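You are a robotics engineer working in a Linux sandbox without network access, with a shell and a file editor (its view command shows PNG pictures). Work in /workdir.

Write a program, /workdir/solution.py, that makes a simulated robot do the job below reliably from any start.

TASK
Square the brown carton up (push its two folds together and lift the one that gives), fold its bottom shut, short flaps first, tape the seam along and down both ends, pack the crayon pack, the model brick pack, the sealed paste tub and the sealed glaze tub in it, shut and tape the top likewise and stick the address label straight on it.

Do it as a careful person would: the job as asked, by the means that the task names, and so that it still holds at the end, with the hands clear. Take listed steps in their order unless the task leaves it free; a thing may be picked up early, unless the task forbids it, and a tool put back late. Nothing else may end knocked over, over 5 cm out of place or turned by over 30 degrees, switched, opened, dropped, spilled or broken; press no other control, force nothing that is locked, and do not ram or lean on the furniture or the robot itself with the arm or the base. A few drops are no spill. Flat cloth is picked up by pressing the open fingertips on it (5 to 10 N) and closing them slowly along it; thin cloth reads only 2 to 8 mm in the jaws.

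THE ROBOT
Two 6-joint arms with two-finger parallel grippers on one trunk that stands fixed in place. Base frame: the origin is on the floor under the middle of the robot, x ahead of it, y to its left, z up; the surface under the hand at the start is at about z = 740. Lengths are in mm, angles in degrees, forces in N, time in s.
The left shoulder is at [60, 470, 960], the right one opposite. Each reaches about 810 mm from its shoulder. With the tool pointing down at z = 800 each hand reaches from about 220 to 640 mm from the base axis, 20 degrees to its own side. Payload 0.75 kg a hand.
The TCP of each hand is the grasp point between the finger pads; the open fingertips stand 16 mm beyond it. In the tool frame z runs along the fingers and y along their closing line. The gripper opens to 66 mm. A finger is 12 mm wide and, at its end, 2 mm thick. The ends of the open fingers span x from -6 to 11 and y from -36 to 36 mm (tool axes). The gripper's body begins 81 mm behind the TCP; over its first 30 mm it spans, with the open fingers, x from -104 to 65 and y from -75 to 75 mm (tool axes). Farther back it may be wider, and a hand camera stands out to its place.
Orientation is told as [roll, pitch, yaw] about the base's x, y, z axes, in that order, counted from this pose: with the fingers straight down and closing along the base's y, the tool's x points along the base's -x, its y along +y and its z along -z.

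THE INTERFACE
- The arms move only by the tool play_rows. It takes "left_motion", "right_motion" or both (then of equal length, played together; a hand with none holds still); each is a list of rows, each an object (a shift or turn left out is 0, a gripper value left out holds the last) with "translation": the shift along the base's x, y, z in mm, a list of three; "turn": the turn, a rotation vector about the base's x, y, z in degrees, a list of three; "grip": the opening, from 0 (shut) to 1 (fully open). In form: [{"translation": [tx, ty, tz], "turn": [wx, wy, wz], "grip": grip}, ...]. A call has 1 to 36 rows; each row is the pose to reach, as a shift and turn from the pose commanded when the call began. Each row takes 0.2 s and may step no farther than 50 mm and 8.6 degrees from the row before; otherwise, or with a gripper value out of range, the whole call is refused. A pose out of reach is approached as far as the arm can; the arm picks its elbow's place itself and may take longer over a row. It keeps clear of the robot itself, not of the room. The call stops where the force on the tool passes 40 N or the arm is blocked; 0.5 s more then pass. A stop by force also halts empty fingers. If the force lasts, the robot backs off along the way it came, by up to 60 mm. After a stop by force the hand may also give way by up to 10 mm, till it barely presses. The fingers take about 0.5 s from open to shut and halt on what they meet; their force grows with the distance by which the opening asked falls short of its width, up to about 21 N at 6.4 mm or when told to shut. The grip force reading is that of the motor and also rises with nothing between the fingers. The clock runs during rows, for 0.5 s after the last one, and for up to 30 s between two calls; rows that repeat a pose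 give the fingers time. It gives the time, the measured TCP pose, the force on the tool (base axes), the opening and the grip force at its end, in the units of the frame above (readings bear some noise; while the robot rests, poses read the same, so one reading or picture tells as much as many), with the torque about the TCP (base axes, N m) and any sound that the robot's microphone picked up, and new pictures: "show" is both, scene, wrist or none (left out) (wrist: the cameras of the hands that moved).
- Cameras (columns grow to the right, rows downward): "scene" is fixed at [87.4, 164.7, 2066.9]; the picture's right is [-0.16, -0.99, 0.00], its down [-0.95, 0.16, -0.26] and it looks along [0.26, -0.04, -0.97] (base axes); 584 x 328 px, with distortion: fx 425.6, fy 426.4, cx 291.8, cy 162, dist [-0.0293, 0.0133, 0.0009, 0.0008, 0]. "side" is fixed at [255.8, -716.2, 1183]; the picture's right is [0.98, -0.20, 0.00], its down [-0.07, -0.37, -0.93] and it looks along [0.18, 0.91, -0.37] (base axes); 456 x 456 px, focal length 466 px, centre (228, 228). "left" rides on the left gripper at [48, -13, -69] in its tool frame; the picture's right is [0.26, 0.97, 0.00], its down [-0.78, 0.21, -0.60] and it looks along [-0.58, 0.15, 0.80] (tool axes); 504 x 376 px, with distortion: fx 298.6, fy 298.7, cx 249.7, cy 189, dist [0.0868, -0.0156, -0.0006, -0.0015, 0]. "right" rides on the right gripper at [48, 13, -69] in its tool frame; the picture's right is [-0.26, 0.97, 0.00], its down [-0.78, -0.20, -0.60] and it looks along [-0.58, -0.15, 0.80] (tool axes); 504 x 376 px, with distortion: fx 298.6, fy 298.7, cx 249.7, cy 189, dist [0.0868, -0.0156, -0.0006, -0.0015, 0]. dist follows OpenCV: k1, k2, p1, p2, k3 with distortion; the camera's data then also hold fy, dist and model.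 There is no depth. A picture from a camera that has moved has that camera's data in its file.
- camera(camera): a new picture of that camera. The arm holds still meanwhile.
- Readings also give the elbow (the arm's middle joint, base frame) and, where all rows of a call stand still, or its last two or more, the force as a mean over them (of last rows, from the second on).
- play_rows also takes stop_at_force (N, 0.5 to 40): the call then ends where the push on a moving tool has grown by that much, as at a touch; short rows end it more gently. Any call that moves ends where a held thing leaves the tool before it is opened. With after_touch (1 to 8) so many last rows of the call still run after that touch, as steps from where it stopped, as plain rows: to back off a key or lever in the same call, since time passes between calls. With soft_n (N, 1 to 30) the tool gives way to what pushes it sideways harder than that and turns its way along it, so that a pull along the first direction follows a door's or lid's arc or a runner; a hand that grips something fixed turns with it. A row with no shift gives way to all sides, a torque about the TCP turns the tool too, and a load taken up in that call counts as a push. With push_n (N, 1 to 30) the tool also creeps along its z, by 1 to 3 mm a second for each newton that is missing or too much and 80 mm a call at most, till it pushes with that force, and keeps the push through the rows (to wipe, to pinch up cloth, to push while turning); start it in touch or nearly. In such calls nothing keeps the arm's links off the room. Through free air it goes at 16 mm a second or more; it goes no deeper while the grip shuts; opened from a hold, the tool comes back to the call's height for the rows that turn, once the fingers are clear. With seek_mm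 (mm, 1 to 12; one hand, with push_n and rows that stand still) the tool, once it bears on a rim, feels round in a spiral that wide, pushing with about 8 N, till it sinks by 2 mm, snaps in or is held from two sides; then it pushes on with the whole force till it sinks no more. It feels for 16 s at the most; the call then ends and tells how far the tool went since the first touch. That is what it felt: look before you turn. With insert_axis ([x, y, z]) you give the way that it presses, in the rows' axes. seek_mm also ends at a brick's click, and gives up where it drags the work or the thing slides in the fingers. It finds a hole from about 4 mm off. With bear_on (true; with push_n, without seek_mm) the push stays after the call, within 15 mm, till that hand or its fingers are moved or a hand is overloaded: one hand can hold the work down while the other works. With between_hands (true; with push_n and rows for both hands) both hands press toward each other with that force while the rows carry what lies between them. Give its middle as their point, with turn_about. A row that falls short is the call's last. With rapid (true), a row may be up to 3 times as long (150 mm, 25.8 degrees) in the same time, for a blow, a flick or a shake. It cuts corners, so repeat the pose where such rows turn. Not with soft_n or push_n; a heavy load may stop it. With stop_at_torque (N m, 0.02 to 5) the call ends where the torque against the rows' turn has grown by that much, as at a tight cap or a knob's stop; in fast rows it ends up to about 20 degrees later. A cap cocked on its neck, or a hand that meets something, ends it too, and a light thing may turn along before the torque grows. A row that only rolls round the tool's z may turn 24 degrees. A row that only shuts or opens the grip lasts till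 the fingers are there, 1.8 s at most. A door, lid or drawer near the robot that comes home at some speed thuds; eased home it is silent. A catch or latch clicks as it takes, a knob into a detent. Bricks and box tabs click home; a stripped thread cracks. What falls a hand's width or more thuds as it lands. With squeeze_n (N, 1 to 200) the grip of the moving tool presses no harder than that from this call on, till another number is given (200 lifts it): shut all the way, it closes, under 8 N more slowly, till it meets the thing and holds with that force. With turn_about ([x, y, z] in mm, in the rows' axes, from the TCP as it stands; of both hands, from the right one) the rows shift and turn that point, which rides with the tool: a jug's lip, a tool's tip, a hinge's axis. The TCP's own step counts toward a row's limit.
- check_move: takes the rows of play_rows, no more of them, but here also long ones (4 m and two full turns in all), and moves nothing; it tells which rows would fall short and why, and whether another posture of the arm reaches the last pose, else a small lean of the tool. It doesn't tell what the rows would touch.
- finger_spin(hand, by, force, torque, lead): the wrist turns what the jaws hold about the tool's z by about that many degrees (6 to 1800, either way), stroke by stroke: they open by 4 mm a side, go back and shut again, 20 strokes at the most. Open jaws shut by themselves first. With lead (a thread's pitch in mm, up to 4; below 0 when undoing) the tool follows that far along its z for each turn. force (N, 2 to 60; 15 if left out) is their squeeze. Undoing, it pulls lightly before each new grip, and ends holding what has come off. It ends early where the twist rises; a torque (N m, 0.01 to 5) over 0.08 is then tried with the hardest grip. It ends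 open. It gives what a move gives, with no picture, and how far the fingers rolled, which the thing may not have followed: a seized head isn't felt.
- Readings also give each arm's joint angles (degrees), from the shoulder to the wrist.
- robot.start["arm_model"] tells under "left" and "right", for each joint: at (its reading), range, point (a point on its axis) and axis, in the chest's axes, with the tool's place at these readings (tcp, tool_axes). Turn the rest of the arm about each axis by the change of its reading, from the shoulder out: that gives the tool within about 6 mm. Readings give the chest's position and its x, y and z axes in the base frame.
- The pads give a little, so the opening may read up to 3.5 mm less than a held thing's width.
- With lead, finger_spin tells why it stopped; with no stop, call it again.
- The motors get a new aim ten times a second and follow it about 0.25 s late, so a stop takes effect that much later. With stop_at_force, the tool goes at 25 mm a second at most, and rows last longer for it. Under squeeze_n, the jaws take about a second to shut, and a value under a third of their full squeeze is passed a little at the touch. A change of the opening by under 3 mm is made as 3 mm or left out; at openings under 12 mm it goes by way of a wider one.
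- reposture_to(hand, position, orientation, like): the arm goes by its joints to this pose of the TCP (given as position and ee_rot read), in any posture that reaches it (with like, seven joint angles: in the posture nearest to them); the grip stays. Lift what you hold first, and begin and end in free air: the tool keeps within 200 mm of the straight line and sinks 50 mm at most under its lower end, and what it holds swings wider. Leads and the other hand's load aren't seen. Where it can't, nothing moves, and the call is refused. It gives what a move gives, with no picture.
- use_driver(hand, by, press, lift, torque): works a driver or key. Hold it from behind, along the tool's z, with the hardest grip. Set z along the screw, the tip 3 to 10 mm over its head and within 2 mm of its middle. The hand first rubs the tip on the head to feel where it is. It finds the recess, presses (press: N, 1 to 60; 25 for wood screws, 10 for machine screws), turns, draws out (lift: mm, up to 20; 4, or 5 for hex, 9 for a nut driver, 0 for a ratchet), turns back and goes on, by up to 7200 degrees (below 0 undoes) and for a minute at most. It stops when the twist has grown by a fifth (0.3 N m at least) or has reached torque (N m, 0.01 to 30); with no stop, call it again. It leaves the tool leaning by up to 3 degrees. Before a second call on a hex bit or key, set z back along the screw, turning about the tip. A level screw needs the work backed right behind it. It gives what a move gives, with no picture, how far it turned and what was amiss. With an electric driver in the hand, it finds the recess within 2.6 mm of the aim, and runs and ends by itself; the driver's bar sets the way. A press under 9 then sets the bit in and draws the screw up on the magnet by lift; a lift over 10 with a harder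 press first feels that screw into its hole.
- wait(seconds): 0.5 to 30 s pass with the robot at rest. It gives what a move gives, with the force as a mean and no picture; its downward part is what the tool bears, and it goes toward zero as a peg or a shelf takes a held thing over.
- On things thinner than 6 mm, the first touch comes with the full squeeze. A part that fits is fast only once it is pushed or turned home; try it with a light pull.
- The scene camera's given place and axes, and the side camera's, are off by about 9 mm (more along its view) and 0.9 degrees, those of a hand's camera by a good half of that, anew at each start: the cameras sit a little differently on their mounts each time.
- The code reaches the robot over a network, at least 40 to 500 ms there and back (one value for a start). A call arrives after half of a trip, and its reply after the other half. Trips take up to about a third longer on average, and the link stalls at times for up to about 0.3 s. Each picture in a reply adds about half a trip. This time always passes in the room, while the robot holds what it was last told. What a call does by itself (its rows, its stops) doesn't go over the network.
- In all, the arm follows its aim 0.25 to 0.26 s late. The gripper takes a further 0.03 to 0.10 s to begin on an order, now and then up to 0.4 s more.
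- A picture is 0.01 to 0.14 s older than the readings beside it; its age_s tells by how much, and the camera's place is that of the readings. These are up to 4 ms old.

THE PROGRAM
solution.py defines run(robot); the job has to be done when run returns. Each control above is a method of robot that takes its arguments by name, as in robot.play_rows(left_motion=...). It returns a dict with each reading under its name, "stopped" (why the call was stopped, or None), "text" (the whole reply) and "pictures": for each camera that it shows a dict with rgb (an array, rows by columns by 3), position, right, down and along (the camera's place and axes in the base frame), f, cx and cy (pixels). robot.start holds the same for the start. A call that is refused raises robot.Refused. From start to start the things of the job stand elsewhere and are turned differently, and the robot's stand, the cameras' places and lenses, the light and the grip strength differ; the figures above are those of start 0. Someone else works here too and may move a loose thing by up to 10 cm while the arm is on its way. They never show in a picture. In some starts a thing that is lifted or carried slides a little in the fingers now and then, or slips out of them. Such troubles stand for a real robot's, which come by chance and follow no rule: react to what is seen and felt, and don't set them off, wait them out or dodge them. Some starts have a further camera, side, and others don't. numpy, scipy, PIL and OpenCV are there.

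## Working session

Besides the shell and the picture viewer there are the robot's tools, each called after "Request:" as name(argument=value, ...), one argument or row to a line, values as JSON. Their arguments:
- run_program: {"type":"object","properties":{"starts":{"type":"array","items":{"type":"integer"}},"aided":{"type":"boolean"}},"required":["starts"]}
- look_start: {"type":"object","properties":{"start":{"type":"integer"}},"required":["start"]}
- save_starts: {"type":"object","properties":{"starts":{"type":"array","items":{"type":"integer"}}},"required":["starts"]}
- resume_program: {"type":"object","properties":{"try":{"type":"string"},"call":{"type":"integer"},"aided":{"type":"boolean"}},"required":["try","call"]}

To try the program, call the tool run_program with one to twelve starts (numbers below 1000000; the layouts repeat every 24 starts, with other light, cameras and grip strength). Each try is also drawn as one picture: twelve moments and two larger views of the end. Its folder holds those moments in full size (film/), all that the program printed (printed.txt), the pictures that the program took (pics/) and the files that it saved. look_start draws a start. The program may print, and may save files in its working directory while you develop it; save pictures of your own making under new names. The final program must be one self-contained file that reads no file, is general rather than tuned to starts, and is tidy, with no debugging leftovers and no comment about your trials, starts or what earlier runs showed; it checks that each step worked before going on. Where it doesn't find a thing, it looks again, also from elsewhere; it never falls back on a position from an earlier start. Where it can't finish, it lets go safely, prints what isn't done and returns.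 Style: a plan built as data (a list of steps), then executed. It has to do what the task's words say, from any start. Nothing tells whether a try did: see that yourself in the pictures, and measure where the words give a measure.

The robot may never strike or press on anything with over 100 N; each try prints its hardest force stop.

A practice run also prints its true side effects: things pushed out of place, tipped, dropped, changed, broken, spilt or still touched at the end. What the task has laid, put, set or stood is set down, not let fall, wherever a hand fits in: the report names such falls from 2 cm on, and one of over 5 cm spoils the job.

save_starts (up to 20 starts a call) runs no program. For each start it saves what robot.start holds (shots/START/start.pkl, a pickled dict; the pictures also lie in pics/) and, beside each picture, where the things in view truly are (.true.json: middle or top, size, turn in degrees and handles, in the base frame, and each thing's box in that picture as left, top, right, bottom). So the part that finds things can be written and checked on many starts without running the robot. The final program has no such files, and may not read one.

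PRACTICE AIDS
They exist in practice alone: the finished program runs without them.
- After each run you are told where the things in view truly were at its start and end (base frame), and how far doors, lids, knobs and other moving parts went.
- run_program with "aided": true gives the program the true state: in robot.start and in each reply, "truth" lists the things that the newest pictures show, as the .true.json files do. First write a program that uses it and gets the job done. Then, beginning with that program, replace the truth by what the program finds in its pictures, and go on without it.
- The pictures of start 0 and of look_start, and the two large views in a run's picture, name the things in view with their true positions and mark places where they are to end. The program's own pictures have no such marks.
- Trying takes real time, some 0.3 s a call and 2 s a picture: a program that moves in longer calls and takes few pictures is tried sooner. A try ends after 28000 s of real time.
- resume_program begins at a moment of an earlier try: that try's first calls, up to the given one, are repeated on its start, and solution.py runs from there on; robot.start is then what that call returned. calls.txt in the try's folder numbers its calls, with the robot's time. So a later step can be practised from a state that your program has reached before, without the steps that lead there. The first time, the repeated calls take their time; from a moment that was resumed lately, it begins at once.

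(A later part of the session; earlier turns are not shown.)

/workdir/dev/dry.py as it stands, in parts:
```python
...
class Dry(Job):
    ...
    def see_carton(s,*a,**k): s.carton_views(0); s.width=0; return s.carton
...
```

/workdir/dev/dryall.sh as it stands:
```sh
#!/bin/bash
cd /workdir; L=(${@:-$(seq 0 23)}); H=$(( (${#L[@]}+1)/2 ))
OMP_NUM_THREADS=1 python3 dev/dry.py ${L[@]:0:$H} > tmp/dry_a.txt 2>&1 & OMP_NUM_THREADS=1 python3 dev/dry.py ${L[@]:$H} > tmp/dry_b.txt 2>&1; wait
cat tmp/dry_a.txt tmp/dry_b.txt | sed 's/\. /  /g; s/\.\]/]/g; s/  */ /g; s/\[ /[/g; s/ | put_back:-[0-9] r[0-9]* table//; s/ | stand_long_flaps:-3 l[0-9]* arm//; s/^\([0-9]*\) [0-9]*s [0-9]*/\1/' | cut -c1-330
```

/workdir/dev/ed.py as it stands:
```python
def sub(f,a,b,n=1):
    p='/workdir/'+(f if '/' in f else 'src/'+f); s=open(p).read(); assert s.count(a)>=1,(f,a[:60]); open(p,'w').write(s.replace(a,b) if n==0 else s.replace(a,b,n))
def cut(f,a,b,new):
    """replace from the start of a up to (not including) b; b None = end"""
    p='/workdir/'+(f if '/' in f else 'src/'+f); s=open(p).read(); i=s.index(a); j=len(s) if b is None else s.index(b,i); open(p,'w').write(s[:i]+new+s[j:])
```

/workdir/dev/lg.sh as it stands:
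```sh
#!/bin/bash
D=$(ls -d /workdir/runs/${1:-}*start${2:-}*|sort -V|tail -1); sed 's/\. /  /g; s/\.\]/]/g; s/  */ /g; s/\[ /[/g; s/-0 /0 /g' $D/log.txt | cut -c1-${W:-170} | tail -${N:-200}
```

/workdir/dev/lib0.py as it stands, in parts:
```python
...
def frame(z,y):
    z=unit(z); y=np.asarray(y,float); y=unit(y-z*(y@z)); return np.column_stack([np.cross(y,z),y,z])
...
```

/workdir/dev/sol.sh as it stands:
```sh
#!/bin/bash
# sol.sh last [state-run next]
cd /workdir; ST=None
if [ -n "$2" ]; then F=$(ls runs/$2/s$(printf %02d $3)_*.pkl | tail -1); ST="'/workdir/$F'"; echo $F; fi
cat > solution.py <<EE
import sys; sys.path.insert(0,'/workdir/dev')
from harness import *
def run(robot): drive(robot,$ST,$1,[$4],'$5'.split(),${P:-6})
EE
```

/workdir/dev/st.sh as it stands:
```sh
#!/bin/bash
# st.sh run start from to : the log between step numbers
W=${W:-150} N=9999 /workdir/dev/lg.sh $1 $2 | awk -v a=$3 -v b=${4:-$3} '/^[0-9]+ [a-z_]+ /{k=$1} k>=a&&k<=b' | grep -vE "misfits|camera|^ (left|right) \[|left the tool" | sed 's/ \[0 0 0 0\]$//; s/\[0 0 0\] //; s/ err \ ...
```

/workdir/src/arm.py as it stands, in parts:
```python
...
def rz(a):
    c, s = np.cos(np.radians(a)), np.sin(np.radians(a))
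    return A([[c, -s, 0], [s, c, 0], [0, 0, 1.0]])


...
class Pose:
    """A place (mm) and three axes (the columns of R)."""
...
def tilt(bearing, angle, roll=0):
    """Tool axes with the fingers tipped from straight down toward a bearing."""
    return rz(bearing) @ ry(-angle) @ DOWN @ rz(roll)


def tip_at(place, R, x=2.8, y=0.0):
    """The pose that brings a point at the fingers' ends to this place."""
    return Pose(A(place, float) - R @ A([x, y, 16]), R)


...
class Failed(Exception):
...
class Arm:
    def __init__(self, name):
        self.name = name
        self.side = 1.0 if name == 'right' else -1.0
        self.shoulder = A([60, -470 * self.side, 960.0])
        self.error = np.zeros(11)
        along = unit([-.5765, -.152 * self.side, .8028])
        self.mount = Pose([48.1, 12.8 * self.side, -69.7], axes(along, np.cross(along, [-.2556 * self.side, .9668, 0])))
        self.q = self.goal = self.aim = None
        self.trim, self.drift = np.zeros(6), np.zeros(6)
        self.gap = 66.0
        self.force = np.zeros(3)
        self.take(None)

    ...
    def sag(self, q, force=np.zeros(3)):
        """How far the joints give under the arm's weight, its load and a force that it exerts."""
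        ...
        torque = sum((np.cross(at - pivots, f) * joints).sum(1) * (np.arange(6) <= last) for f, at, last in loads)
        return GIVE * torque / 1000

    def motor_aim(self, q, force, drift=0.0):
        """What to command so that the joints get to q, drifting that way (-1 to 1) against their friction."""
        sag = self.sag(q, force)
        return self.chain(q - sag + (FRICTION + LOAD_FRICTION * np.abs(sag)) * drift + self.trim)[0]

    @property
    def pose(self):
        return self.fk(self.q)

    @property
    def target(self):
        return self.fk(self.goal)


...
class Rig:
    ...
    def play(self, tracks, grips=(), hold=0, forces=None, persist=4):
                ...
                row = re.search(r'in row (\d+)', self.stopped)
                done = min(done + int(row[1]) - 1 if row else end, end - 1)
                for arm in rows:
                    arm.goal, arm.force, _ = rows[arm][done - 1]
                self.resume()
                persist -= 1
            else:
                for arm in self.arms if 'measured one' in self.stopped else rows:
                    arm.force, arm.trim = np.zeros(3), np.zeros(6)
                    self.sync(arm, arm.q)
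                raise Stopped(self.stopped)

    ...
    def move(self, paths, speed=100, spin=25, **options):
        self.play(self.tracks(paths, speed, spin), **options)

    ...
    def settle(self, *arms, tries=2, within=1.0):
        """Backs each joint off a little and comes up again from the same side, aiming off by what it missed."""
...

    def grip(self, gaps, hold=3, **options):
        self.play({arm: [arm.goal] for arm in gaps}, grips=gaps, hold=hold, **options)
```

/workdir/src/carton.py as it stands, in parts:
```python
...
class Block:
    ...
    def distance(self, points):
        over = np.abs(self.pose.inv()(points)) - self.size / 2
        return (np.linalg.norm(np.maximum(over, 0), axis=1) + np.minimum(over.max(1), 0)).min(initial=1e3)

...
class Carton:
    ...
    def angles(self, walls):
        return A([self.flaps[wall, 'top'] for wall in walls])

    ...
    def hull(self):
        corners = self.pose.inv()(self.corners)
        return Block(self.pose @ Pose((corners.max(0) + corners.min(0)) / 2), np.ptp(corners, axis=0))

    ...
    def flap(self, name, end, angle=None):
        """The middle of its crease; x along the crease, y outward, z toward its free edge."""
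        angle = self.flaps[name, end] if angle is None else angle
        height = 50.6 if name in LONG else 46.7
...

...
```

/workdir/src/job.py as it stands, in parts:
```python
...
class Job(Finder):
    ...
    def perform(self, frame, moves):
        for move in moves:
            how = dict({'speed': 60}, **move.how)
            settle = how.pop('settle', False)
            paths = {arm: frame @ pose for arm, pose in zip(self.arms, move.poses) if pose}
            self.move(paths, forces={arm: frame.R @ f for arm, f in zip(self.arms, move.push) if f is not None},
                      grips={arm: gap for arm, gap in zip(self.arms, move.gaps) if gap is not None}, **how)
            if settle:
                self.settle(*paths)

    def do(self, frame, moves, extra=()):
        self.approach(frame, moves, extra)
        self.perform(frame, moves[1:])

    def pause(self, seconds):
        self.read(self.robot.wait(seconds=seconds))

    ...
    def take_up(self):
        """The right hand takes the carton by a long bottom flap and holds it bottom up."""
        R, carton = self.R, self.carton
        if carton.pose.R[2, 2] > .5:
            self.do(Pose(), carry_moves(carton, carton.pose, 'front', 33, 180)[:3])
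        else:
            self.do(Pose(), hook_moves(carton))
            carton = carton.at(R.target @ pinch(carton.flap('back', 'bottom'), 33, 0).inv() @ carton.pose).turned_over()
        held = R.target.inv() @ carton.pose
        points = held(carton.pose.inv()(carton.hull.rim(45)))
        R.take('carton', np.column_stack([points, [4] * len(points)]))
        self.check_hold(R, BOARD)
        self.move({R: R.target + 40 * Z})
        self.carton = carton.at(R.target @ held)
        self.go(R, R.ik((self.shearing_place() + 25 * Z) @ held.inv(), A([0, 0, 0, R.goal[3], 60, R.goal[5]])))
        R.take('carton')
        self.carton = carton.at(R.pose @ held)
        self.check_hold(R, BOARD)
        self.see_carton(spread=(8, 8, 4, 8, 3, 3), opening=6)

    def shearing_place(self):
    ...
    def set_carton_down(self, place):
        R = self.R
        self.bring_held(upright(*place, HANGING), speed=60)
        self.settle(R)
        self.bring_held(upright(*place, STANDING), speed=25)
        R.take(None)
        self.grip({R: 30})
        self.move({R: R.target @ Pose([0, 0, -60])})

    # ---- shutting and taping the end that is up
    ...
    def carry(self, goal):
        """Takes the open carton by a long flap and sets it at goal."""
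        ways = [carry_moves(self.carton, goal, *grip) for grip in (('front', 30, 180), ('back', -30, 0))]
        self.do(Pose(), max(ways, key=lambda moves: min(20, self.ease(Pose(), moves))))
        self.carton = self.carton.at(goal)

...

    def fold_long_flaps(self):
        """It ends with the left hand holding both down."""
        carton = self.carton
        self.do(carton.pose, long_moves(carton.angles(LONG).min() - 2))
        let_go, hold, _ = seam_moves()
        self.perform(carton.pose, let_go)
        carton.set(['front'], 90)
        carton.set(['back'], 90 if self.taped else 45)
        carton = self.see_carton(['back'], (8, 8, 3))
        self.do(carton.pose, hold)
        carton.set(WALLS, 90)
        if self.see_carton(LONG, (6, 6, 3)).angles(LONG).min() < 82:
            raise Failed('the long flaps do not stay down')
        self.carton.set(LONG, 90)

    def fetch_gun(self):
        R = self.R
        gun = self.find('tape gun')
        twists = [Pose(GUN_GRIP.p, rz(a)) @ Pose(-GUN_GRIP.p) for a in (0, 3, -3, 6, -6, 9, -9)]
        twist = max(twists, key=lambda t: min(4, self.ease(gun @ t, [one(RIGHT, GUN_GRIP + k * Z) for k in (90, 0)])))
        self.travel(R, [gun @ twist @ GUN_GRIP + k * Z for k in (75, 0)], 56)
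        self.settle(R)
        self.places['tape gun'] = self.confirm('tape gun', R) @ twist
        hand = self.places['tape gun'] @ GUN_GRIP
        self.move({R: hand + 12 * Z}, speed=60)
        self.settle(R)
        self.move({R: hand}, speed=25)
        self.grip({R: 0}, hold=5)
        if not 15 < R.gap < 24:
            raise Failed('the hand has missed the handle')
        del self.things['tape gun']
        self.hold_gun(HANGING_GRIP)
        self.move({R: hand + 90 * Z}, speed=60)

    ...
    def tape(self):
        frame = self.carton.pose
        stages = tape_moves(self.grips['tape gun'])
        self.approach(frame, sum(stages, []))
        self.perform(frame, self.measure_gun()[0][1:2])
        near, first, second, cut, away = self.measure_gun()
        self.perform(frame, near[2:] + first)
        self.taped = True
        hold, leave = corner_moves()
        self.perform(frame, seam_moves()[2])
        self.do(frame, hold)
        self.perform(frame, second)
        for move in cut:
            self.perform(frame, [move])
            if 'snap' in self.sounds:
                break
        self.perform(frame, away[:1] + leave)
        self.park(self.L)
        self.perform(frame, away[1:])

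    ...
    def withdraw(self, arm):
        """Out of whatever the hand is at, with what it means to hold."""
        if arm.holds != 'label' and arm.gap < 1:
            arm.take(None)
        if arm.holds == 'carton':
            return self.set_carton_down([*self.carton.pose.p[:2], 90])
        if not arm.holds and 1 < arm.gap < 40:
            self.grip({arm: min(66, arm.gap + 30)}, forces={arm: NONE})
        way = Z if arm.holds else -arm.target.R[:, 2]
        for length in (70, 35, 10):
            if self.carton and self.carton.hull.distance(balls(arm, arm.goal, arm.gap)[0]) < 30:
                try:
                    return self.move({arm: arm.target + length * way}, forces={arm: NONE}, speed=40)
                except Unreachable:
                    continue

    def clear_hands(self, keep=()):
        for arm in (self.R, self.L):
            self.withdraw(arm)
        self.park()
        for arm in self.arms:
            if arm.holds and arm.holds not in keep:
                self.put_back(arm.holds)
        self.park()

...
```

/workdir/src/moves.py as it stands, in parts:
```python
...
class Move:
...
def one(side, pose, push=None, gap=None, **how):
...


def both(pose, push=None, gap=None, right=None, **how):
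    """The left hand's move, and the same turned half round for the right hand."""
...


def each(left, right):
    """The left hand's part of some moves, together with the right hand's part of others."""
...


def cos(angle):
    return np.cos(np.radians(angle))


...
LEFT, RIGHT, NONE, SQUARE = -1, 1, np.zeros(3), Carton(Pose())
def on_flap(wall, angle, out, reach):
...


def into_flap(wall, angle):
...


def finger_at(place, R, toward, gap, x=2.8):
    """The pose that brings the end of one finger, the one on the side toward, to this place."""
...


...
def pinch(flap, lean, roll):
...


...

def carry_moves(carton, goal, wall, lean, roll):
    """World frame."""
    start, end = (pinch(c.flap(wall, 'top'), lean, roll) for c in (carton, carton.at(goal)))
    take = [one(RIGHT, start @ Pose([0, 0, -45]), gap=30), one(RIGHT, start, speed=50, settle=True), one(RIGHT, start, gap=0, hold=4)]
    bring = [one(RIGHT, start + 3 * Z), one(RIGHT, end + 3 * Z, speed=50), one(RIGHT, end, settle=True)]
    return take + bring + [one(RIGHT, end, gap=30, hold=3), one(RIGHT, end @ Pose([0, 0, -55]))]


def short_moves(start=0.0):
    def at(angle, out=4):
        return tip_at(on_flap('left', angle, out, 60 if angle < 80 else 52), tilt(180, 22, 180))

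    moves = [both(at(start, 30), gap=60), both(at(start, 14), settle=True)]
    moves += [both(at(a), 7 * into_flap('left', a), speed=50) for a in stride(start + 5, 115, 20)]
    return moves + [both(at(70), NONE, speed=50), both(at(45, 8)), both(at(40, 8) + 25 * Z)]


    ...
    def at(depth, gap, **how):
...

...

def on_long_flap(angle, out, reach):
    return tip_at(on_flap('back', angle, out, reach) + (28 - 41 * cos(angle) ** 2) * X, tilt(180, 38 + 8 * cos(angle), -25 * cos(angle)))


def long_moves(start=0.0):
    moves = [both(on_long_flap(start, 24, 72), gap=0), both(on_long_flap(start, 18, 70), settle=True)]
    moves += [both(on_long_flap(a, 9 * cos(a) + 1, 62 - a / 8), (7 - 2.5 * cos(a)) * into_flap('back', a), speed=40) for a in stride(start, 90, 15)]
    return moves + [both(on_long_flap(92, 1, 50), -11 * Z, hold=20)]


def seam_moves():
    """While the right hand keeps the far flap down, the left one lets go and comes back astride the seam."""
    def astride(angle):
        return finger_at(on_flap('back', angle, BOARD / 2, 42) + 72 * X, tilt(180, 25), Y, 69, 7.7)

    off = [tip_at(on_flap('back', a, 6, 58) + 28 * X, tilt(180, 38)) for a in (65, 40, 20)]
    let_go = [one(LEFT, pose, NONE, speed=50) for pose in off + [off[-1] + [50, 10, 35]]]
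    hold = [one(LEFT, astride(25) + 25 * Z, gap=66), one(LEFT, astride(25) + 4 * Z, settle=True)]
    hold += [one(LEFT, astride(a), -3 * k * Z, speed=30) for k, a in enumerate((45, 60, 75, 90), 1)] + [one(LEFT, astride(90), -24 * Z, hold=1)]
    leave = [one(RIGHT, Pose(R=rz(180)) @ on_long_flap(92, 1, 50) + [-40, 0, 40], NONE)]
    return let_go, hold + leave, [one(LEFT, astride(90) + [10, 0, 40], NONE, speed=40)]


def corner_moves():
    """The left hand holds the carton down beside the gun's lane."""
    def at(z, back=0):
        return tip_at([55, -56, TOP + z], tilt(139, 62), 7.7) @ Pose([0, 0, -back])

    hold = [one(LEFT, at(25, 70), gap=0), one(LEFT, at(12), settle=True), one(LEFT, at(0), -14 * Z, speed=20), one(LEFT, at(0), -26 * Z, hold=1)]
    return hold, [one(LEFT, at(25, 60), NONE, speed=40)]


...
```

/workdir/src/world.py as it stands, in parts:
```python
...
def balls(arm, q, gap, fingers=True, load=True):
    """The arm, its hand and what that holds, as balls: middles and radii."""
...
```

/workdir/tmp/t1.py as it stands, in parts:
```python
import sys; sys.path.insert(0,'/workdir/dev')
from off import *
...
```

```bash
cd /workdir; cat dev/ed.py; cat > tmp/e.py <<'E'
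import sys; sys.path.insert(0,'/workdir/dev')
from ed import *
cut('moves.py','def carry_moves','def short_moves','''def carry_moves(carton, goal, wall='front', lean=33, roll=180):
    """World frame. Its stages: take the carton by a long flap, bring it to goal, let go."""
    start, end = (pinch(c.flap(wall, 'top'), lean, roll) for c in (carton, carton.at(goal)))
    take = [one(RIGHT, start @ Pose([0, 0, -45]), gap=30), one(RIGHT, start, speed=50, settle=True), one(RIGHT, start, gap=0, hold=4)]
    bring = [one(RIGHT, start + 3 * Z), one(RIGHT, end + 3 * Z, speed=50), one(RIGHT, end, settle=True)]
    return take, bring, [one(RIGHT, end, gap=30, hold=3), one(RIGHT, end @ Pose([0, 0, -50]))]


''')
cut('moves.py','def long_moves','def corner_moves','''def long_moves(start=0.0):
    moves = [both(on_long_flap(start, 24, 72), gap=0), both(on_long_flap(start, 18, 70), settle=True)]
    moves += [both(on_long_flap(a, 9 * cos(a) + 1, 62 - a / 8), (8 - 2 * cos(a)) * into_flap('back', a), speed=40, firm=True) for a in np.linspace(start, 90, 9)[1:]]
    return moves + [both(on_long_flap(91, 1, 50), -26 * Z, hold=2)]


def seam_moves():
    """While the right hand keeps the far flap down, the left one opens astride the seam; and later it leaves."""
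    def astride(gap, z):
        return finger_at(on_flap('back', 90, BOARD / 2, 42) + [28 + gap * 2 / 3, 0, z], tilt(180, 38 - gap / 5), Y, gap + 3, 7.7)

    hold = [one(LEFT, astride(gap, 6), -7 * Z, gap, speed=30, hold=1) for gap in (0, 22, 44, 66)]
    hold += [one(LEFT, astride(66, 0), -force * Z, speed=20, hold=1) for force in (12, 24)]
    hold += [one(RIGHT, Pose(R=rz(180)) @ on_long_flap(91, 1, 50) + [-40, 0, 40], NONE)]
    return hold, [one(LEFT, astride(66, 40) + 10 * X, NONE, speed=40)]


''')
sub('moves.py','''def cos(angle):''','''def only(side, moves):
    """One hand's part of them."""
    return [one(side, *(part[side > 0] for part in (m.poses, m.push, m.gaps)), **m.how) for m in moves]


def cos(angle):''')
sub('job.py','''            settle = how.pop('settle', False)
''','''            settle, firm = how.pop('settle', False), how.pop('firm', False)
''')
sub('job.py','''                self.settle(*paths)
''','''                self.settle(*paths)
            if firm:
                self.stiffen(*paths)
''')
sub('arm.py','''    def grip(self''','''    def stiffen(self, *arms):
        """The shoulder's swing gives way most to a load; from now on it is aimed off by what it lags."""
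        for arm in arms:
            arm.trim[0] = np.clip(arm.trim[0] + arm.goal[0] - arm.q[0], -4, 4)

    def grip(self''')
sub('job.py',"carry_moves(carton, carton.pose, 'front', 33, 180)[:3]","carry_moves(carton, carton.pose)[0]")
sub('job.py',"ways = [carry_moves(self.carton, goal, *grip) for grip in (('front', 30, 180), ('back', -30, 0))]","ways = [sum(carry_moves(self.carton, goal, *grip), []) for grip in (('front', 33, 180), ('back', -30, 0))]")
sub('job.py',"        self.move({R: R.target @ Pose([0, 0, -60])})\n","        self.perform(Pose(), carry_moves(self.carton, self.carton.pose)[2][1:])\n")
cut('job.py','    def fold_long_flaps','    def fetch_gun','''    def fold_long_flaps(self):
        """One hand keeps the carton from sliding while the other folds. It ends with the left hand holding both down."""
        carton = self.carton
        far, near = carton.angles(LONG)
        if far < 25:
            take, _, let_go = carry_moves(carton, carton.pose)
            self.do(Pose(), take)
            self.do(carton.pose, only(LEFT, long_moves(near - 2)))
            carton.set(['back'], 90)
            self.perform(Pose(), let_go)
            self.do(carton.pose, only(RIGHT, long_moves(far - 2)))
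        else:
            self.do(carton.pose, each(long_moves(near - 2), long_moves(far - 2)))
        carton.set(WALLS, 90)
        self.perform(carton.pose, seam_moves()[0])
        if self.see_carton(LONG, (6, 6, 3)).angles(LONG).min() < 82:
            raise Failed('the long flaps do not stay down')
        self.carton.set(LONG, 90)

''')
sub('job.py',"seam_moves()[2]","seam_moves()[1]")
E
python3 tmp/e.py; dev/dryall.sh 4 5 10 16; ls runs/090_start10[016]/s09*
```

```text
def sub(f,a,b,n=1):
    p='/workdir/'+(f if '/' in f else 'src/'+f); s=open(p).read(); assert s.count(a)>=1,(f,a[:60]); open(p,'w').write(s.replace(a,b) if n==0 else s.replace(a,b,n))
def cut(f,a,b,new):
    """replace from the start of a up to (not including) b; b None = end"""
    p='/workdir/'+(f if '/' in f else 'src/'+f); s=open(p).read(); i=s.index(a); j=len(s) if b is None else s.index(b,i); open(p,'w').write(s[:i]+new+s[j:])
4 [489 -49 -1] 10 | [420 -54] 10 | [411 -134 113] 7 | FAILED square_up Unreachable('right [28 39 49 -147 -89 -180]') ['square_up:203', 'set_carton_down:214', 'perform:73', 'move:332', 'tracks:327']
5 [478 -34 4] 1 | [482 -17 0] 7 | [487 -14 -1] 9 | [420 -54] 10 | [411 -134 113] 7 | [365 -2 95] 5 | [412 -127 114] 6 | FAILED fold_long_flaps Unreachable('the right arm cannot reach') ['fold_long_flaps:287', 'do:81', 'approach:66', 'travel:78']
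10 [492 -5 -2] 9 | [496 -1 -2] 9 | [420 -54] 10 | [411 -134 113] 7 | [350 -6 95] 3 | turn_over:3 l397 paste tub | [412 -127 114] 6 | FAILED fold_long_flaps Unreachable('the right arm cannot reach') ['fold_long_flaps:287', 'do:81', 'approach:66', 'travel:78']
16 [486 34 1] 9 | [487 32 -0] 9 | [420 -54] 10 | [409 -123 114] 6 | [354 8 95] 6 | [412 -127 114] 6 | FAILED fold_long_flaps Unreachable('the right arm cannot reach') ['fold_long_flaps:287', 'do:81', 'approach:66', 'travel:78']
runs/090_start100/s09_397.pkl
runs/090_start101/s09_482.pkl
runs/090_start106/s09_429.pkl
```

```bash
cd /workdir; cat > tmp/e.py <<'E'
import sys; sys.path.insert(0,'/workdir/dev')
from ed import *
cut('moves.py','def long_moves','def seam_moves','''def long_moves(start=0.0, lag=1.0):
    moves = [both(on_long_flap(start, 24, 72), gap=0), both(on_long_flap(start, 18, 70), settle=True)]
    moves += [both(on_long_flap(a, 9 * cos(a) + 1, 62 - a / 8), (8 - 2 * cos(a)) * into_flap('back', a), speed=40, firm=True)
              for a in start + (90 - start) * np.linspace(0, 1, 10)[1:] ** lag]
    return moves + [both(on_long_flap(91, 1, 50), -16 * Z, hold=10)]


''')
cut('moves.py','def only(','def cos(','')
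cut('job.py','        """One hand keeps the carton from','        carton.set(WALLS, 90)\n        self.perform(carton.pose, seam','''        """The far flap follows a little behind the near one. It ends with the left hand holding both down."""
        carton = self.carton
        far, near = carton.angles(LONG) - 2
        self.do(carton.pose, each(long_moves(near), long_moves(far, 1.15)))
''')
sub('job.py',"        self.perform(Pose(), carry_moves(self.carton, self.carton.pose)[2][1:])\n","        self.move({R: pinch(self.carton.flap('front', 'top'), 33, 180) @ Pose([0, 0, -50])})\n")
sub('job.py',"R.ik((self.shearing_place() + 25 * Z) @ held.inv(), A([0, 0, 0, R.goal[3], 60, R.goal[5]]))","R.ik((self.shearing_place() + 25 * Z) @ held.inv())")
E
python3 tmp/e.py; dev/dryall.sh 4 5 10 16; P=0 dev/sol.sh 9 090_start100 9 9
```

```text
4 [489 -49 -1] 10 | [420 -54] 10 | [411 -134 113] 7 | [345 -6 96] 8 | [412 -127 114] 6
5 [478 -34 4] 1 | [482 -17 0] 7 | [487 -14 -1] 9 | [420 -54] 10 | [411 -134 113] 7 | FAILED square_up Unreachable('right [28 39 50 33 88 175]') ['square_up:203', 'set_carton_down:214', 'move:332', 'tracks:327']
10 [492 -5 -2] 9 | [496 -1 -2] 9 | [420 -54] 10 | [411 -134 113] 7 | FAILED square_up Unreachable('right [28 39 50 33 88 175]') ['square_up:203', 'set_carton_down:214', 'move:332', 'tracks:327']
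16 [486 34 1] 9 | [487 32 -0] 9 | [420 -54] 10 | [409 -123 114] 6 | [354 8 95] 6 | [412 -127 114] 6
runs/090_start100/s09_397.pkl
```

```bash
cd /workdir; cat > tmp/e.py <<'E'
import sys; sys.path.insert(0,'/workdir/dev')
from ed import *
sub('job.py',"        self.move({R: pinch(self.carton.flap('front', 'top'), 33, 180) @ Pose([0, 0, -50])})\n","        self.back_off(R)\n")
cut('job.py',"        way = Z if arm.holds else","    def clear_hands",'''        if self.carton and self.carton.hull.distance(balls(arm, arm.goal, arm.gap)[0]) < 30:
            self.back_off(arm)

''')
sub('job.py',"    def pause(self",'''    def back_off(self, arm):
        """Back along the fingers, or straight up with a load, as far as the arm can."""
        way = Z if arm.holds else -arm.target.R[:, 2]
        for length in (65, 50, 35, 20):
            try:
                return self.move({arm: arm.target + length * way}, forces={arm: NONE}, speed=50)
            except Unreachable:
                continue

    def pause(self''')
E
python3 tmp/e.py; dev/dryall.sh 5 10
```

```text
5 [478 -34 4] 1 | [482 -17 0] 7 | [487 -14 -1] 9 | [420 -54] 10 | [411 -134 113] 7 | [365 -2 95] 5 | [412 -127 114] 6 | peel_label:3 l488 bench
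10 [492 -5 -2] 9 | [496 -1 -2] 9 | [420 -54] 10 | [411 -134 113] 7 | [350 -6 95] 3 | turn_over:3 l398 paste tub | [412 -127 114] 6
```

Request:
resume_program(
  try="090_start100",
  call=397,
  aided=true,
)

```text
start 100: the program ran to its end; ended at 796 s after 51 calls; force stops 0; side effects: carton back bottom is still touched; carton front bottom is still touched; picture: runs/091_start100/film.png
truly, at the start (base frame, mm): crayon pack middle [407.0, 268.0, 758.0], turned -95.0 degrees; brown carton inside top [444.0, -47.0, 818.0], turned -95.0 degrees; model brick pack middle [489.0, 171.0, 765.0], turned -95.0 degrees; sealed paste tub middle [498.0, 280.0, 768.0], turned -95.0 degrees; sealed glaze tub middle [397.0, 161.0, 767.0], turned -95.0 degrees; address label middle [612.0, 302.0, 815.0], turned -73.0 degrees; brown carton front bottom flap middle [400.0, -44.0, 742.0], turned to 0.0 degrees (shut 90.0, open 0.0); brown carton left bottom flap middle [407.0, -9.0, 748.0], turned to 0.0 degrees (shut 90.0, open 0.0); brown carton back bottom flap middle [388.0, -193.0, 751.0], turned to 0.0 degrees (shut 90.0, open 0.0); brown carton left wall middle [491.0, -16.0, 748.0], turned to 2.0 degrees (shut 90.0, open 0.0); order parts board middle [448.0, 224.0, 744.0], turned -95.0 degrees; brown carton right bottom flap middle [389.0, -229.0, 744.0], turned to -0.0 degrees (shut 90.0, open 0.0); brown carton back wall middle [477.0, -200.0, 751.0], turned to 178.0 degrees (shut 90.0, open 0.0); label feeder middle [636.0, 310.0, 777.0], turned -73.0 degrees; brown carton right wall middle [474.0, -235.0, 744.0], turned to 2.0 degrees (shut 90.0, open 0.0); brown carton left top flap middle [576.0, -23.0, 748.0], turned to 0.0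 degrees (shut 90.0, open 0.0)
truly, at the end (base frame, mm): brown carton middle [342.0, -145.0, 866.0], turned -71.0 degrees; crayon pack middle [407.0, 268.0, 758.0], turned -95.0 degrees; brown carton inside top [414.0, -120.0, 911.0], turned -71.0 degrees; model brick pack middle [489.0, 171.0, 765.0], turned -95.0 degrees; sealed paste tub middle [498.0, 280.0, 768.0], turned -95.0 degrees; sealed glaze tub middle [397.0, 161.0, 767.0], turned -95.0 degrees; address label middle [612.0, 302.0, 815.0], turned -73.0 degrees; brown carton left bottom flap middle [390.0, -54.0, 910.0], turned to 95.2 degrees (shut 90.0, open 0.0); brown carton front bottom flap middle [377.0, -132.0, 923.0], turned to 81.4 degrees (shut 90.0, open 0.0); brown carton left wall middle [379.0, -17.0, 866.0], turned to 87.4 degrees (shut 90.0, open 0.0); brown carton back bottom flap middle [453.0, -114.0, 917.0], turned to 90.5 degrees (shut 90.0, open 0.0); brown carton right bottom flap middle [441.0, -192.0, 909.0], turned to 96.5 degrees (shut 90.0, open 0.0); brown carton back wall middle [489.0, -101.0, 866.0], turned to 92.6 degrees (shut 90.0, open 0.0); brown carton left top flap middle [379.0, -17.0, 781.0], turned to 0.0 degrees (shut 90.0, open 0.0); brown carton front top flap middle [342.0, -145.0, 778.0], turned to -0.3 degrees (shut 90.0, open 0.0); brown carton right wall middle [452.0, -229.0, 866.0], turned to 87.4 degrees (shut 90.0, open 0.0)
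truly, parts that move: brown carton front bottom flap turns from 90 (shut) to 0 (open) degrees: 0 at the start, -7.1 to 90.4 on the way, 81.4 at the end; brown carton left bottom flap turns from 90 (shut) to 0 (open) degrees: 0 at the start, 0 to 157.8 on the way, 95.2 at the end; brown carton back bottom flap turns from 90 (shut) to 0 (open) degrees: 0 at the start, -3.6 to 90.5 on the way, 90.5 at the end; brown carton left wall turns from 90 (shut) to 0 (open) degrees: 2 at the start, 2 to 135 on the way, 87.4 at the end; brown carton right bottom flap turns from 90 (shut) to 0 (open) degrees: -0 at the start, -0 to 159.7 on the way, 96.5 at the end; brown carton back wall turns from 90 (shut) to 0 (open) degrees: 178 at the start, 45 to 178 on the way, 92.6 at the end; brown carton right wall turns from 90 (shut) to 0 (open) degrees: 2 at the start, 2 to 135 on the way, 87.4 at the end; brown carton left top flap turns from 90 (shut) to 0 (open) degrees: 0 at the start, 0 to 0 on the way, 0 at the end
```

```bash
cd /workdir; dev/st.sh 091 100 9 9 | cut -c1-130
```

```text
9 fold_long_flaps @397
 409 l[-13 99 119][0 1 -3] g0 r[13 -99 119][2 1 3] g0 c [0 0 -0] [0 0 -0] 90 [95 97 0 -1]
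 411 l[-12 79 113][1 -13 1] g0 r[13 -82 113][4 4 9] g0 c [1 -8 0] [0 0 -0] 90 [95 97 10 9]
 413 l[-9 68 111][-1 0 3] g0 r[11 -73 112][2 2 7] g0 c [0 -5 -0] [0 0 -1] 91 [95 96 11 13]
 415 l[-4 58 107][-2 9 5] g0 r[7 -62 109][0 2 7] g0 c [-1 0 -0] [0 0 -4] 93 [95 96 16 18]
 417 l[2 48 101][-2 5 -0] g0 r[1 -52 104][-1 2 5] g0 c [0 2 -0] [0 0 -5] 93 [95 96 30 26]
 419 l[10 40 93][-2 14 0] g0 r[-7 -43 96][1 0 5] g0 c [0 2 -0] [0 0 -5] 93 [95 96 33 34]
 421 l[17 33 84][0 -12 -2] g0 r[-15 -35 87][-1 0 4] g0 c [1 -3 -0] [0 0 -7] 93 [95 96 63 50]
 423 l[23 28 74][-1 -9 -1] g0 r[-21 -29 76][-2 -1 5] g0 c [1 0 -0] [0 0 -7] 93 [95 96 72 59]
 425 l[27 26 63][0 -6 -3] g0 r[-26 -26 64][2 1 5] g0 c [1 1 -0] [0 0 -7] 93 [95 96 84 74]
 427 l[28 26 52][-1 -6 2] g0 r[-28 -26 52][4 2 5] g0 c [1 0 -0] [0 0 -7] 93 [95 96 90 88]
 429 l[28 27 51][-1 -7 3] g0 r[-28 -27 51][3 3 3] g0 c [1 0 -0] [0 0 -7] 93 [95 96 90 90]
 431 l[24 33 61][1 -7 -6] g0 c [1 0 -0] [0 0 -7] 93 [95 96 89 90]
 OFF 432 left [-14 -7 -6] [61 40 57 1 49 -6] left joints allow a turn about the tool's z of: [170.0, -180.0]
 433 l[39 22 61][0 16 -6] g22 c [1 -1 -0] [0 0 -7] 93 [95 96 89 90]
 OFF 434 left [-19 -10 -7] [60 40 56 1 55 -7] left joints allow a turn about the tool's z of: [160.0, -180.0]
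 435 l[53 11 61][-1 21 -7] g44 c [1 -1 -0] [0 0 -7] 93 [95 96 90 90]
 OFF 436 left [-22 -12 -3] [58 41 54 1 61 -8] left joints allow a turn about the tool's z of: [160.0, -180.0]
 437 l[68 0 60][-2 25 -3] g66 c [1 -2 -0] [0 0 -7] 93 [95 96 63 90]
 OFF 438 left [-21 -12 0] [58 41 55 1 60 -8] left joints allow a turn about the tool's z of: [160.0, -180.0]
 439 l[68 0 54][-2 24 0] g66 c [1 -2 -0] [0 0 -7] 93 [95 96 73 90]
 OFF 440 left [-20 -11 -1] [58 41 55 1 60 -8] left joints allow a turn about the tool's z of: [160.0, -180.0]
 441 l[68 0 54][-2 24 -1] g66 c [1 -2 -0] [0 0 -7] 93 [95 96 81 90]
 443 r[-68 -27 91][-8 1 4] g0 c [1 -3 -0] [0 0 -7] 93 [95 96 81 90]
 carton 0447r [413 -127 867] 108 open 92 [90 90 83 90] share 0.53/242 e 0 [95 96 81 90]
```

```bash
cd /workdir; cat > tmp/e.py <<'E'
import sys; sys.path.insert(0,'/workdir/dev')
from ed import *
cut('moves.py','def on_long_flap','def corner_moves','''def on_long_flap(angle, out, reach):
    return tip_at(on_flap('back', angle, out, reach) + (10 - 24 * cos(angle)) * X, tilt(180, 42 + 4 * cos(angle), -25 * cos(angle)))


def long_moves(start=0.0, lag=1.0):
    moves = [both(on_long_flap(start, 24, 72), gap=0), both(on_long_flap(start, 18, 70), settle=True)]
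    moves += [both(on_long_flap(a, 9 * cos(a) + 1, 62 - a / 8), min(4 + a / 7, 8) * into_flap('back', a), speed=40, firm=True)
              for a in start + (90 - start) * np.linspace(0, 1, 10)[1:] ** lag]
    return moves + [both(on_long_flap(91, 1, 50), -16 * Z, hold=10)]


def seam_moves():
    """While the right hand keeps the far flap down, the left one opens astride the seam; and later it leaves."""
    def astride(gap, z, roll=0):
        return finger_at(on_flap('back', 90, BOARD / 2, 42) + [24 + gap * .7, 0, z], tilt(180, 38 - gap / 5, roll), Y, gap + 3, 7.7)

    hold = [one(LEFT, astride(gap, 6, 20), -3 * Z, gap, speed=30, hold=1) for gap in (0, 22, 44, 66)]
    hold += [one(LEFT, astride(66, z), -force * Z, speed=20, hold=1) for z, force in ((3, 6), (0, 12), (0, 24))]
    hold += [one(RIGHT, Pose(R=rz(180)) @ on_long_flap(91, 1, 50) + [-45, 0, 40], NONE)]
    return hold, [one(LEFT, astride(66, 40) + 10 * X, NONE, speed=40)]


''')
sub('job.py','''            if firm:
                self.stiffen(*paths)
''','''            for arm in paths:
                arm.make_up(firm)
''')
cut('arm.py','    def stiffen','    def grip(self','')
sub('arm.py','''    @property
    def pose(self):''','''    def make_up(self, firm):
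        """The shoulder's swing gives way most to a load; a firm arm is aimed off by what it lags."""
        self.lead = np.clip(self.lead + .6 * (self.goal - self.q) * np.eye(6)[0], -4, 4) * firm

    @property
    def pose(self):''')
sub('arm.py',"* drift + self.trim)","* drift + self.trim + self.lead)")
sub('arm.py',"self.trim, self.drift = np.zeros(6), np.zeros(6)","self.trim, self.lead, self.drift = np.zeros((3, 6))")
sub('arm.py',"arm.force, arm.trim = np.zeros(3), np.zeros(6)","arm.force, arm.trim, arm.lead = np.zeros(3), np.zeros(6), np.zeros(6)")
E
python3 tmp/e.py; python3 - <<'E'
import sys; sys.path.insert(0,'/workdir/src')
from moves import *
for m in seam_moves()[0][:5]:
    P=m.poses[0]; g=m.gaps[0] or 66; print(P([[7.7,g/2,16],[7.7,-g/2,16]]).round().tolist())
E
dev/dryall.sh 5 10;  P=0 dev/sol.sh 9 090_start100 9 9
```

```text
[[15.0, 2.0, 66.0], [32.0, 64.0, 52.0]]
[[33.0, 13.0, 63.0], [39.0, 33.0, 59.0]]
[[41.0, -8.0, 66.0], [54.0, 33.0, 59.0]]
[[49.0, -29.0, 68.0], [70.0, 33.0, 58.0]]
[[70.0, -33.0, 55.0], [70.0, 33.0, 55.0]]
5 [478 -34 4] 1 | [482 -17 0] 7 | [487 -14 -1] 9 | [420 -54] 10 | [411 -134 113] 7 | [365 -2 95] 5 | [412 -127 114] 6 | peel_label:3 l488 bench
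10 [492 -5 -2] 9 | [496 -1 -2] 9 | [420 -54] 10 | [411 -134 113] 7 | [350 -6 95] 3 | turn_over:3 l398 paste tub | [412 -127 114] 6
runs/090_start100/s09_397.pkl
```

Request:
resume_program(
  try="090_start100",
  call=397,
  aided=true,
)

```text
start 100: the program ran to its end; ended at 808 s after 54 calls; force stops 0; side effects: carton front bottom is still touched; picture: runs/092_start100/film.png
truly, at the start (base frame, mm): crayon pack middle [407.0, 268.0, 758.0], turned -95.0 degrees; brown carton inside top [444.0, -47.0, 818.0], turned -95.0 degrees; model brick pack middle [489.0, 171.0, 765.0], turned -95.0 degrees; sealed paste tub middle [498.0, 280.0, 768.0], turned -95.0 degrees; sealed glaze tub middle [397.0, 161.0, 767.0], turned -95.0 degrees; address label middle [612.0, 302.0, 815.0], turned -73.0 degrees; brown carton front bottom flap middle [400.0, -44.0, 742.0], turned to 0.0 degrees (shut 90.0, open 0.0); brown carton left bottom flap middle [407.0, -9.0, 748.0], turned to 0.0 degrees (shut 90.0, open 0.0); brown carton back bottom flap middle [388.0, -193.0, 751.0], turned to 0.0 degrees (shut 90.0, open 0.0); brown carton left wall middle [491.0, -16.0, 748.0], turned to 2.0 degrees (shut 90.0, open 0.0); order parts board middle [448.0, 224.0, 744.0], turned -95.0 degrees; brown carton right bottom flap middle [389.0, -229.0, 744.0], turned to -0.0 degrees (shut 90.0, open 0.0); brown carton back wall middle [477.0, -200.0, 751.0], turned to 178.0 degrees (shut 90.0, open 0.0); label feeder middle [636.0, 310.0, 777.0], turned -73.0 degrees; brown carton right wall middle [474.0, -235.0, 744.0], turned to 2.0 degrees (shut 90.0, open 0.0); brown carton left top flap middle [576.0, -23.0, 748.0], turned to 0.0 degrees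 (shut 90.0, open 0.0)
truly, at the end (base frame, mm): brown carton middle [383.0, -124.0, 864.0], turned -94.0 degrees; crayon pack middle [407.0, 268.0, 758.0], turned -95.0 degrees; brown carton inside top [459.0, -129.0, 910.0], turned -94.0 degrees; model brick pack middle [489.0, 171.0, 765.0], turned -95.0 degrees; sealed paste tub middle [498.0, 280.0, 768.0], turned -95.0 degrees; sealed glaze tub middle [397.0, 161.0, 767.0], turned -95.0 degrees; address label middle [612.0, 302.0, 815.0], turned -73.0 degrees; brown carton front bottom flap middle [399.0, -125.0, 950.0], turned to 25.4 degrees (shut 90.0, open 0.0); brown carton left bottom flap middle [463.0, -59.0, 909.0], turned to 95.1 degrees (shut 90.0, open 0.0); brown carton left wall middle [468.0, -21.0, 865.0], turned to 87.4 degrees (shut 90.0, open 0.0); brown carton back bottom flap middle [510.0, -139.0, 946.0], turned to 40.8 degrees (shut 90.0, open 0.0); brown carton right bottom flap middle [456.0, -206.0, 908.0], turned to 96.4 degrees (shut 90.0, open 0.0); brown carton front top flap middle [374.0, -123.0, 777.0], turned to -16.0 degrees (shut 90.0, open 0.0); brown carton back wall middle [536.0, -141.0, 866.0], turned to 92.6 degrees (shut 90.0, open 0.0); brown carton left top flap middle [469.0, -21.0, 780.0], turned to 0.0 degrees (shut 90.0, open 0.0); brown carton right wall middle [452.0, -244.0, 865.0], turned to 87.4 degrees (shut 90.0, open 0.0)
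truly, parts that move: brown carton front bottom flap turns from 90 (shut) to 0 (open) degrees: 0 at the start, -0.5 to 38.3 on the way, 25.4 at the end; brown carton left bottom flap turns from 90 (shut) to 0 (open) degrees: 0 at the start, 0 to 95.3 on the way, 95.1 at the end; brown carton back bottom flap turns from 90 (shut) to 0 (open) degrees: 0 at the start, -1.4 to 90.2 on the way, 40.8 at the end; brown carton left wall turns from 90 (shut) to 0 (open) degrees: 2 at the start, 2 to 92.5 on the way, 87.4 at the end; brown carton right bottom flap turns from 90 (shut) to 0 (open) degrees: -0 at the start, -0 to 96.6 on the way, 96.4 at the end; brown carton back wall turns from 90 (shut) to 0 (open) degrees: 178 at the start, 87.5 to 178 on the way, 92.6 at the end; brown carton right wall turns from 90 (shut) to 0 (open) degrees: 2 at the start, 2 to 92.5 on the way, 87.4 at the end; brown carton left top flap turns from 90 (shut) to 0 (open) degrees: 0 at the start, 0 to 0 on the way, 0 at the end
```

```bash
cd /workdir; dev/st.sh 092 100 9 9 | grep -v OFF | cut -c1-130
```

```text
9 fold_long_flaps @397
 409 l[-14 99 119][-1 -1 -2] g0 r[14 -99 119][0 -1 -0] g0 c [0 0 -0] [0 0 -0] 90 [95 97 0 -1]
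 411 l[-14 79 113][0 -10 5] g0 r[14 -82 113][2 1 4] g0 c [1 -5 -0] [0 0 -0] 91 [95 97 8 7]
 413 l[-13 68 111][0 -6 5] g0 r[13 -73 112][2 1 3] g0 c [1 -5 -0] [0 0 -1] 91 [95 97 13 14]
 415 l[-11 58 107][0 -2 7] g0 r[12 -62 109][3 1 2] g0 c [2 -5 -0] [0 0 -0] 91 [95 97 20 24]
 417 l[-9 48 101][-1 -3 6] g0 r[10 -52 104][4 2 0] g0 c [2 -5 -0] [0 0 -1] 92 [95 96 29 33]
 419 l[-6 40 93][-1 4 3] g0 r[7 -43 96][2 2 0] g0 c [1 -3 -0] [0 0 -0] 93 [95 96 37 44]
 421 l[-2 33 84][-1 13 5] g0 r[4 -35 87][-2 0 -2] g0 c [1 -6 -0] [0 0 -0] 93 [95 96 38 58]
 423 l[1 28 74][-1 17 4] g0 r[0 -29 76][-6 -1 -4] g0 c [0 -16 -1] [0 0 -0] 93 [95 96 36 74]
 425 l[6 26 63][-2 21 10] g0 r[-5 -26 64][-3 0 -4] g0 c [1 -18 -1] [0 0 -1] 93 [95 96 37 85]
 427 l[10 26 52][-2 19 12] g0 r[-10 -26 52][-1 -2 3] g0 c [-1 -28 -1] [0 0 -3] 93 [95 96 34 90]
 429 l[10 27 51][0 21 5] g0 r[-10 -27 51][-1 -3 3] g0 c [-1 -30 -1] [0 0 -3] 93 [95 96 34 90]
 431 l[20 35 61][2 12 -6] g0 c [0 -30 -0] [0 0 -6] 92 [95 96 36 88]
 433 l[32 25 63][0 20 -2] g22 c [-3 -35 -0] [0 0 -9] 90 [95 96 37 86]
 435 l[44 14 64][-1 27 -1] g43 c [-7 -42 -0] [0 0 -13] 88 [95 96 37 83]
 437 l[55 4 65][-2 36 2] g65 c [-10 -46 -0] [0 0 -16] 88 [95 96 36 82]
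 439 l[66 0 57][-5 40 7] g65 c [-10 -46 -0] [0 0 -16] 88 [95 96 36 82]
 441 l[66 0 54][-5 39 10] g65 c [-10 -46 -0] [0 0 -16] 88 [95 96 36 82]
 443 l[66 0 54][-4 39 10] g65 c [-10 -46 -0] [0 0 -16] 88 [95 96 36 82]
 445 r[-55 -27 91][-1 1 -2] g0 c [-12 -59 -1] [0 0 -14] 90 [95 96 23 52]
 carton 0449r [455 -137 867] 86 open 92 [90 90 21 40] share 0.59/266 e 0 [95 96 25 41]
FAILED @450 Failed('the long flaps do not stay down') fold_long_flaps:298
```

```bash
cd /workdir; cat > tmp/e.py <<'E'
import sys; sys.path.insert(0,'/workdir/dev')
from ed import *
cut('moves.py','def long_moves','def seam_moves','''def long_moves(start=0.0):
    moves = [both(on_long_flap(start, 24, 72), gap=0), both(on_long_flap(start, 18, 70), settle=True)]
    moves += [both(on_long_flap(a, 9 * cos(a) + 1, 62 - a / 11), min(4 + a / 6, 9) * into_flap('back', a), speed=40, firm=True) for a in np.linspace(start, 90, 10)[1:]]
    return moves + [both(on_long_flap(91, 1, 52), -16 * Z, hold=10)]


''')
sub('moves.py',"on_long_flap(91, 1, 50) + [-45","on_long_flap(91, 1, 52) + [-45")
sub('job.py',"long_moves(far, 1.15)","long_moves(far)")
sub('job.py',"The far flap follows a little behind the near one. It ends","It ends")
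sub('arm.py',"        self.lead = np.clip(self.lead + .6 * (self.goal - self.q) * np.eye(6)[0], -4, 4) * firm","        most = -.7 * self.sag(self.goal, self.force)[0] * firm\n        self.lead[0] = np.clip(self.lead[0] + self.goal[0] - self.q[0], *sorted((0, most)))")
E
python3 tmp/e.py;  P=0 dev/sol.sh 9 090_start100 9 9
```

```text
runs/090_start100/s09_397.pkl
```

Request:
resume_program(
  try="090_start100",
  call=397,
  aided=true,
)

```text
start 100: the program ran to its end; ended at 799 s after 53 calls; force stops 0; side effects: carton back bottom is still touched; carton front bottom is still touched; picture: runs/093_start100/film.png
truly, at the start (base frame, mm): crayon pack middle [407.0, 268.0, 758.0], turned -95.0 degrees; brown carton inside top [444.0, -47.0, 818.0], turned -95.0 degrees; model brick pack middle [489.0, 171.0, 765.0], turned -95.0 degrees; sealed paste tub middle [498.0, 280.0, 768.0], turned -95.0 degrees; sealed glaze tub middle [397.0, 161.0, 767.0], turned -95.0 degrees; address label middle [612.0, 302.0, 815.0], turned -73.0 degrees; brown carton front bottom flap middle [400.0, -44.0, 742.0], turned to 0.0 degrees (shut 90.0, open 0.0); brown carton left bottom flap middle [407.0, -9.0, 748.0], turned to 0.0 degrees (shut 90.0, open 0.0); brown carton back bottom flap middle [388.0, -193.0, 751.0], turned to 0.0 degrees (shut 90.0, open 0.0); brown carton left wall middle [491.0, -16.0, 748.0], turned to 2.0 degrees (shut 90.0, open 0.0); order parts board middle [448.0, 224.0, 744.0], turned -95.0 degrees; brown carton right bottom flap middle [389.0, -229.0, 744.0], turned to -0.0 degrees (shut 90.0, open 0.0); brown carton back wall middle [477.0, -200.0, 751.0], turned to 178.0 degrees (shut 90.0, open 0.0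); label feeder middle [636.0, 310.0, 777.0], turned -73.0 degrees; brown carton right wall middle [474.0, -235.0, 744.0], turned to 2.0 degrees (shut 90.0, open 0.0); brown carton left top flap middle [576.0, -23.0, 748.0], turned to 0.0 degrees (shut 90.0, open 0.0)
truly, at the end (base frame, mm): brown carton middle [349.0, -151.0, 866.0], turned -65.0 degrees; crayon pack middle [407.0, 268.0, 758.0], turned -95.0 degrees; brown carton inside top [418.0, -118.0, 911.0], turned -65.0 degrees; model brick pack middle [489.0, 171.0, 765.0], turned -95.0 degrees; sealed paste tub middle [498.0, 280.0, 768.0], turned -95.0 degrees; sealed glaze tub middle [397.0, 161.0, 767.0], turned -95.0 degrees; address label middle [612.0, 302.0, 815.0], turned -73.0 degrees; brown carton left bottom flap middle [387.0, -55.0, 910.0], turned to 95.2 degrees (shut 90.0, open 0.0); brown carton front bottom flap middle [383.0, -135.0, 919.0], turned to 87.5 degrees (shut 90.0, open 0.0); brown carton left wall middle [372.0, -20.0, 866.0], turned to 87.4 degrees (shut 90.0, open 0.0); brown carton back bottom flap middle [456.0, -108.0, 917.0], turned to 90.5 degrees (shut 90.0, open 0.0); brown carton back wall middle [490.0, -92.0, 866.0], turned to 92.6 degrees (shut 90.0, open 0.0); brown carton right bottom flap middle [453.0, -188.0, 909.0], turned to 96.5 degrees (shut 90.0, open 0.0); brown carton left top flap middle [372.0, -20.0, 781.0], turned to 0.0 degrees (shut 90.0, open 0.0); brown carton front top flap middle [348.0, -151.0, 778.0], turned to -0.5 degrees (shut 90.0, open 0.0); brown carton right wall middle [467.0, -222.0, 867.0], turned to 87.4 degrees (shut 90.0, open 0.0)
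truly, parts that move: brown carton front bottom flap turns from 90 (shut) to 0 (open) degrees: 0 at the start, -0.5 to 90.4 on the way, 87.5 at the end; brown carton left bottom flap turns from 90 (shut) to 0 (open) degrees: 0 at the start, 0 to 95.3 on the way, 95.2 at the end; brown carton back bottom flap turns from 90 (shut) to 0 (open) degrees: 0 at the start, -1.4 to 90.5 on the way, 90.5 at the end; brown carton left wall turns from 90 (shut) to 0 (open) degrees: 2 at the start, 2 to 89.9 on the way, 87.4 at the end; brown carton right bottom flap turns from 90 (shut) to 0 (open) degrees: -0 at the start, -0 to 96.6 on the way, 96.5 at the end; brown carton back wall turns from 90 (shut) to 0 (open) degrees: 178 at the start, 90.1 to 178 on the way, 92.6 at the end; brown carton right wall turns from 90 (shut) to 0 (open) degrees: 2 at the start, 2 to 89.9 on the way, 87.4 at the end; brown carton left top flap turns from 90 (shut) to 0 (open) degrees: 0 at the start, 0 to 0 on the way, 0 at the end
```

```bash
cd /workdir; dev/st.sh 093 100 9 9 | grep -v OFF | cut -c1-130
```

```text
9 fold_long_flaps @397
 409 l[-14 99 119][0 0 -2] g0 r[14 -99 119][1 0 1] g0 c [0 0 -0] [0 0 -0] 90 [95 97 0 -1]
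 411 l[-14 79 113][0 -12 3] g0 r[14 -79 113][4 2 5] g0 c [1 -6 -0] [0 0 -0] 90 [95 97 10 10]
 413 l[-13 68 111][-1 -9 3] g0 r[13 -68 111][4 1 4] g0 c [1 -6 -0] 90 [95 97 16 18]
 415 l[-11 57 108][1 -13 1] g0 r[11 -57 107][5 4 2] g0 c [2 -6 -0] [0 0 -0] 91 [95 96 28 29]
 417 l[-9 47 102][-1 -8 1] g0 r[9 -47 102][3 4 1] g0 c [0 -5 -0] [0 0 -0] 93 [95 96 35 39]
 419 l[-6 38 94][-1 -2 0] g0 r[6 -38 94][3 2 0] g0 c [0 -5 -0] [0 0 -0] 93 [95 96 42 50]
 421 l[-2 31 85][0 -2 -2] g0 r[2 -31 85][3 2 -2] g0 c [0 -6 -0] [0 0 -0] 93 [95 96 57 62]
 423 l[1 26 74][-1 0 -0] g0 r[-1 -26 74][2 2 -3] g0 c [0 -6 -0] [0 0 -0] 93 [95 96 67 74]
 425 l[6 23 63][-1 1 -3] g0 r[-6 -23 63][6 2 -3] g0 c [0 -5 -0] [0 0 -0] 93 [95 96 85 86]
 427 l[10 23 52][-2 0 3] g0 r[-10 -23 52][8 2 3] g0 c [0 -5 -0] [0 0 -0] 93 [95 96 90 90]
 429 l[10 25 51][-2 -2 4] g0 r[-10 -25 51][9 3 4] g0 c [0 -6 -0] [0 0 -0] 93 [95 96 90 90]
 431 l[20 35 61][-1 -6 2] g0 c [0 -6 -0] [0 0 -0] 93 [95 96 79 90]
 433 l[32 25 63][0 5 0] g22 c [0 -6 -0] [0 0 -0] 93 [95 96 78 90]
 435 l[44 14 64][-1 10 -1] g44 c [0 -7 -0] [0 0 -0] 93 [95 96 79 90]
 437 l[55 4 65][-2 16 2] g66 c [0 -7 -0] [0 0 -0] 93 [95 96 65 90]
 439 l[66 0 57][-3 13 0] g66 c [0 -7 -0] [0 0 -0] 93 [95 96 76 90]
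 441 l[66 0 54][-2 13 1] g66 c [0 -7 -0] [0 0 -0] 93 [95 96 83 90]
 443 l[66 0 54][-2 12 -1] g66 c [0 -7 -0] [0 0 -0] 93 [95 96 87 90]
 445 r[-55 -25 91][2 0 2] g0 c [0 -7 -0] [0 0 -1] 93 [95 96 87 90]
 carton 0449r [416 -125 867] 115 open 92 [90 90 88 88] share 0.46/203 e 0 [95 96 88 90]
```

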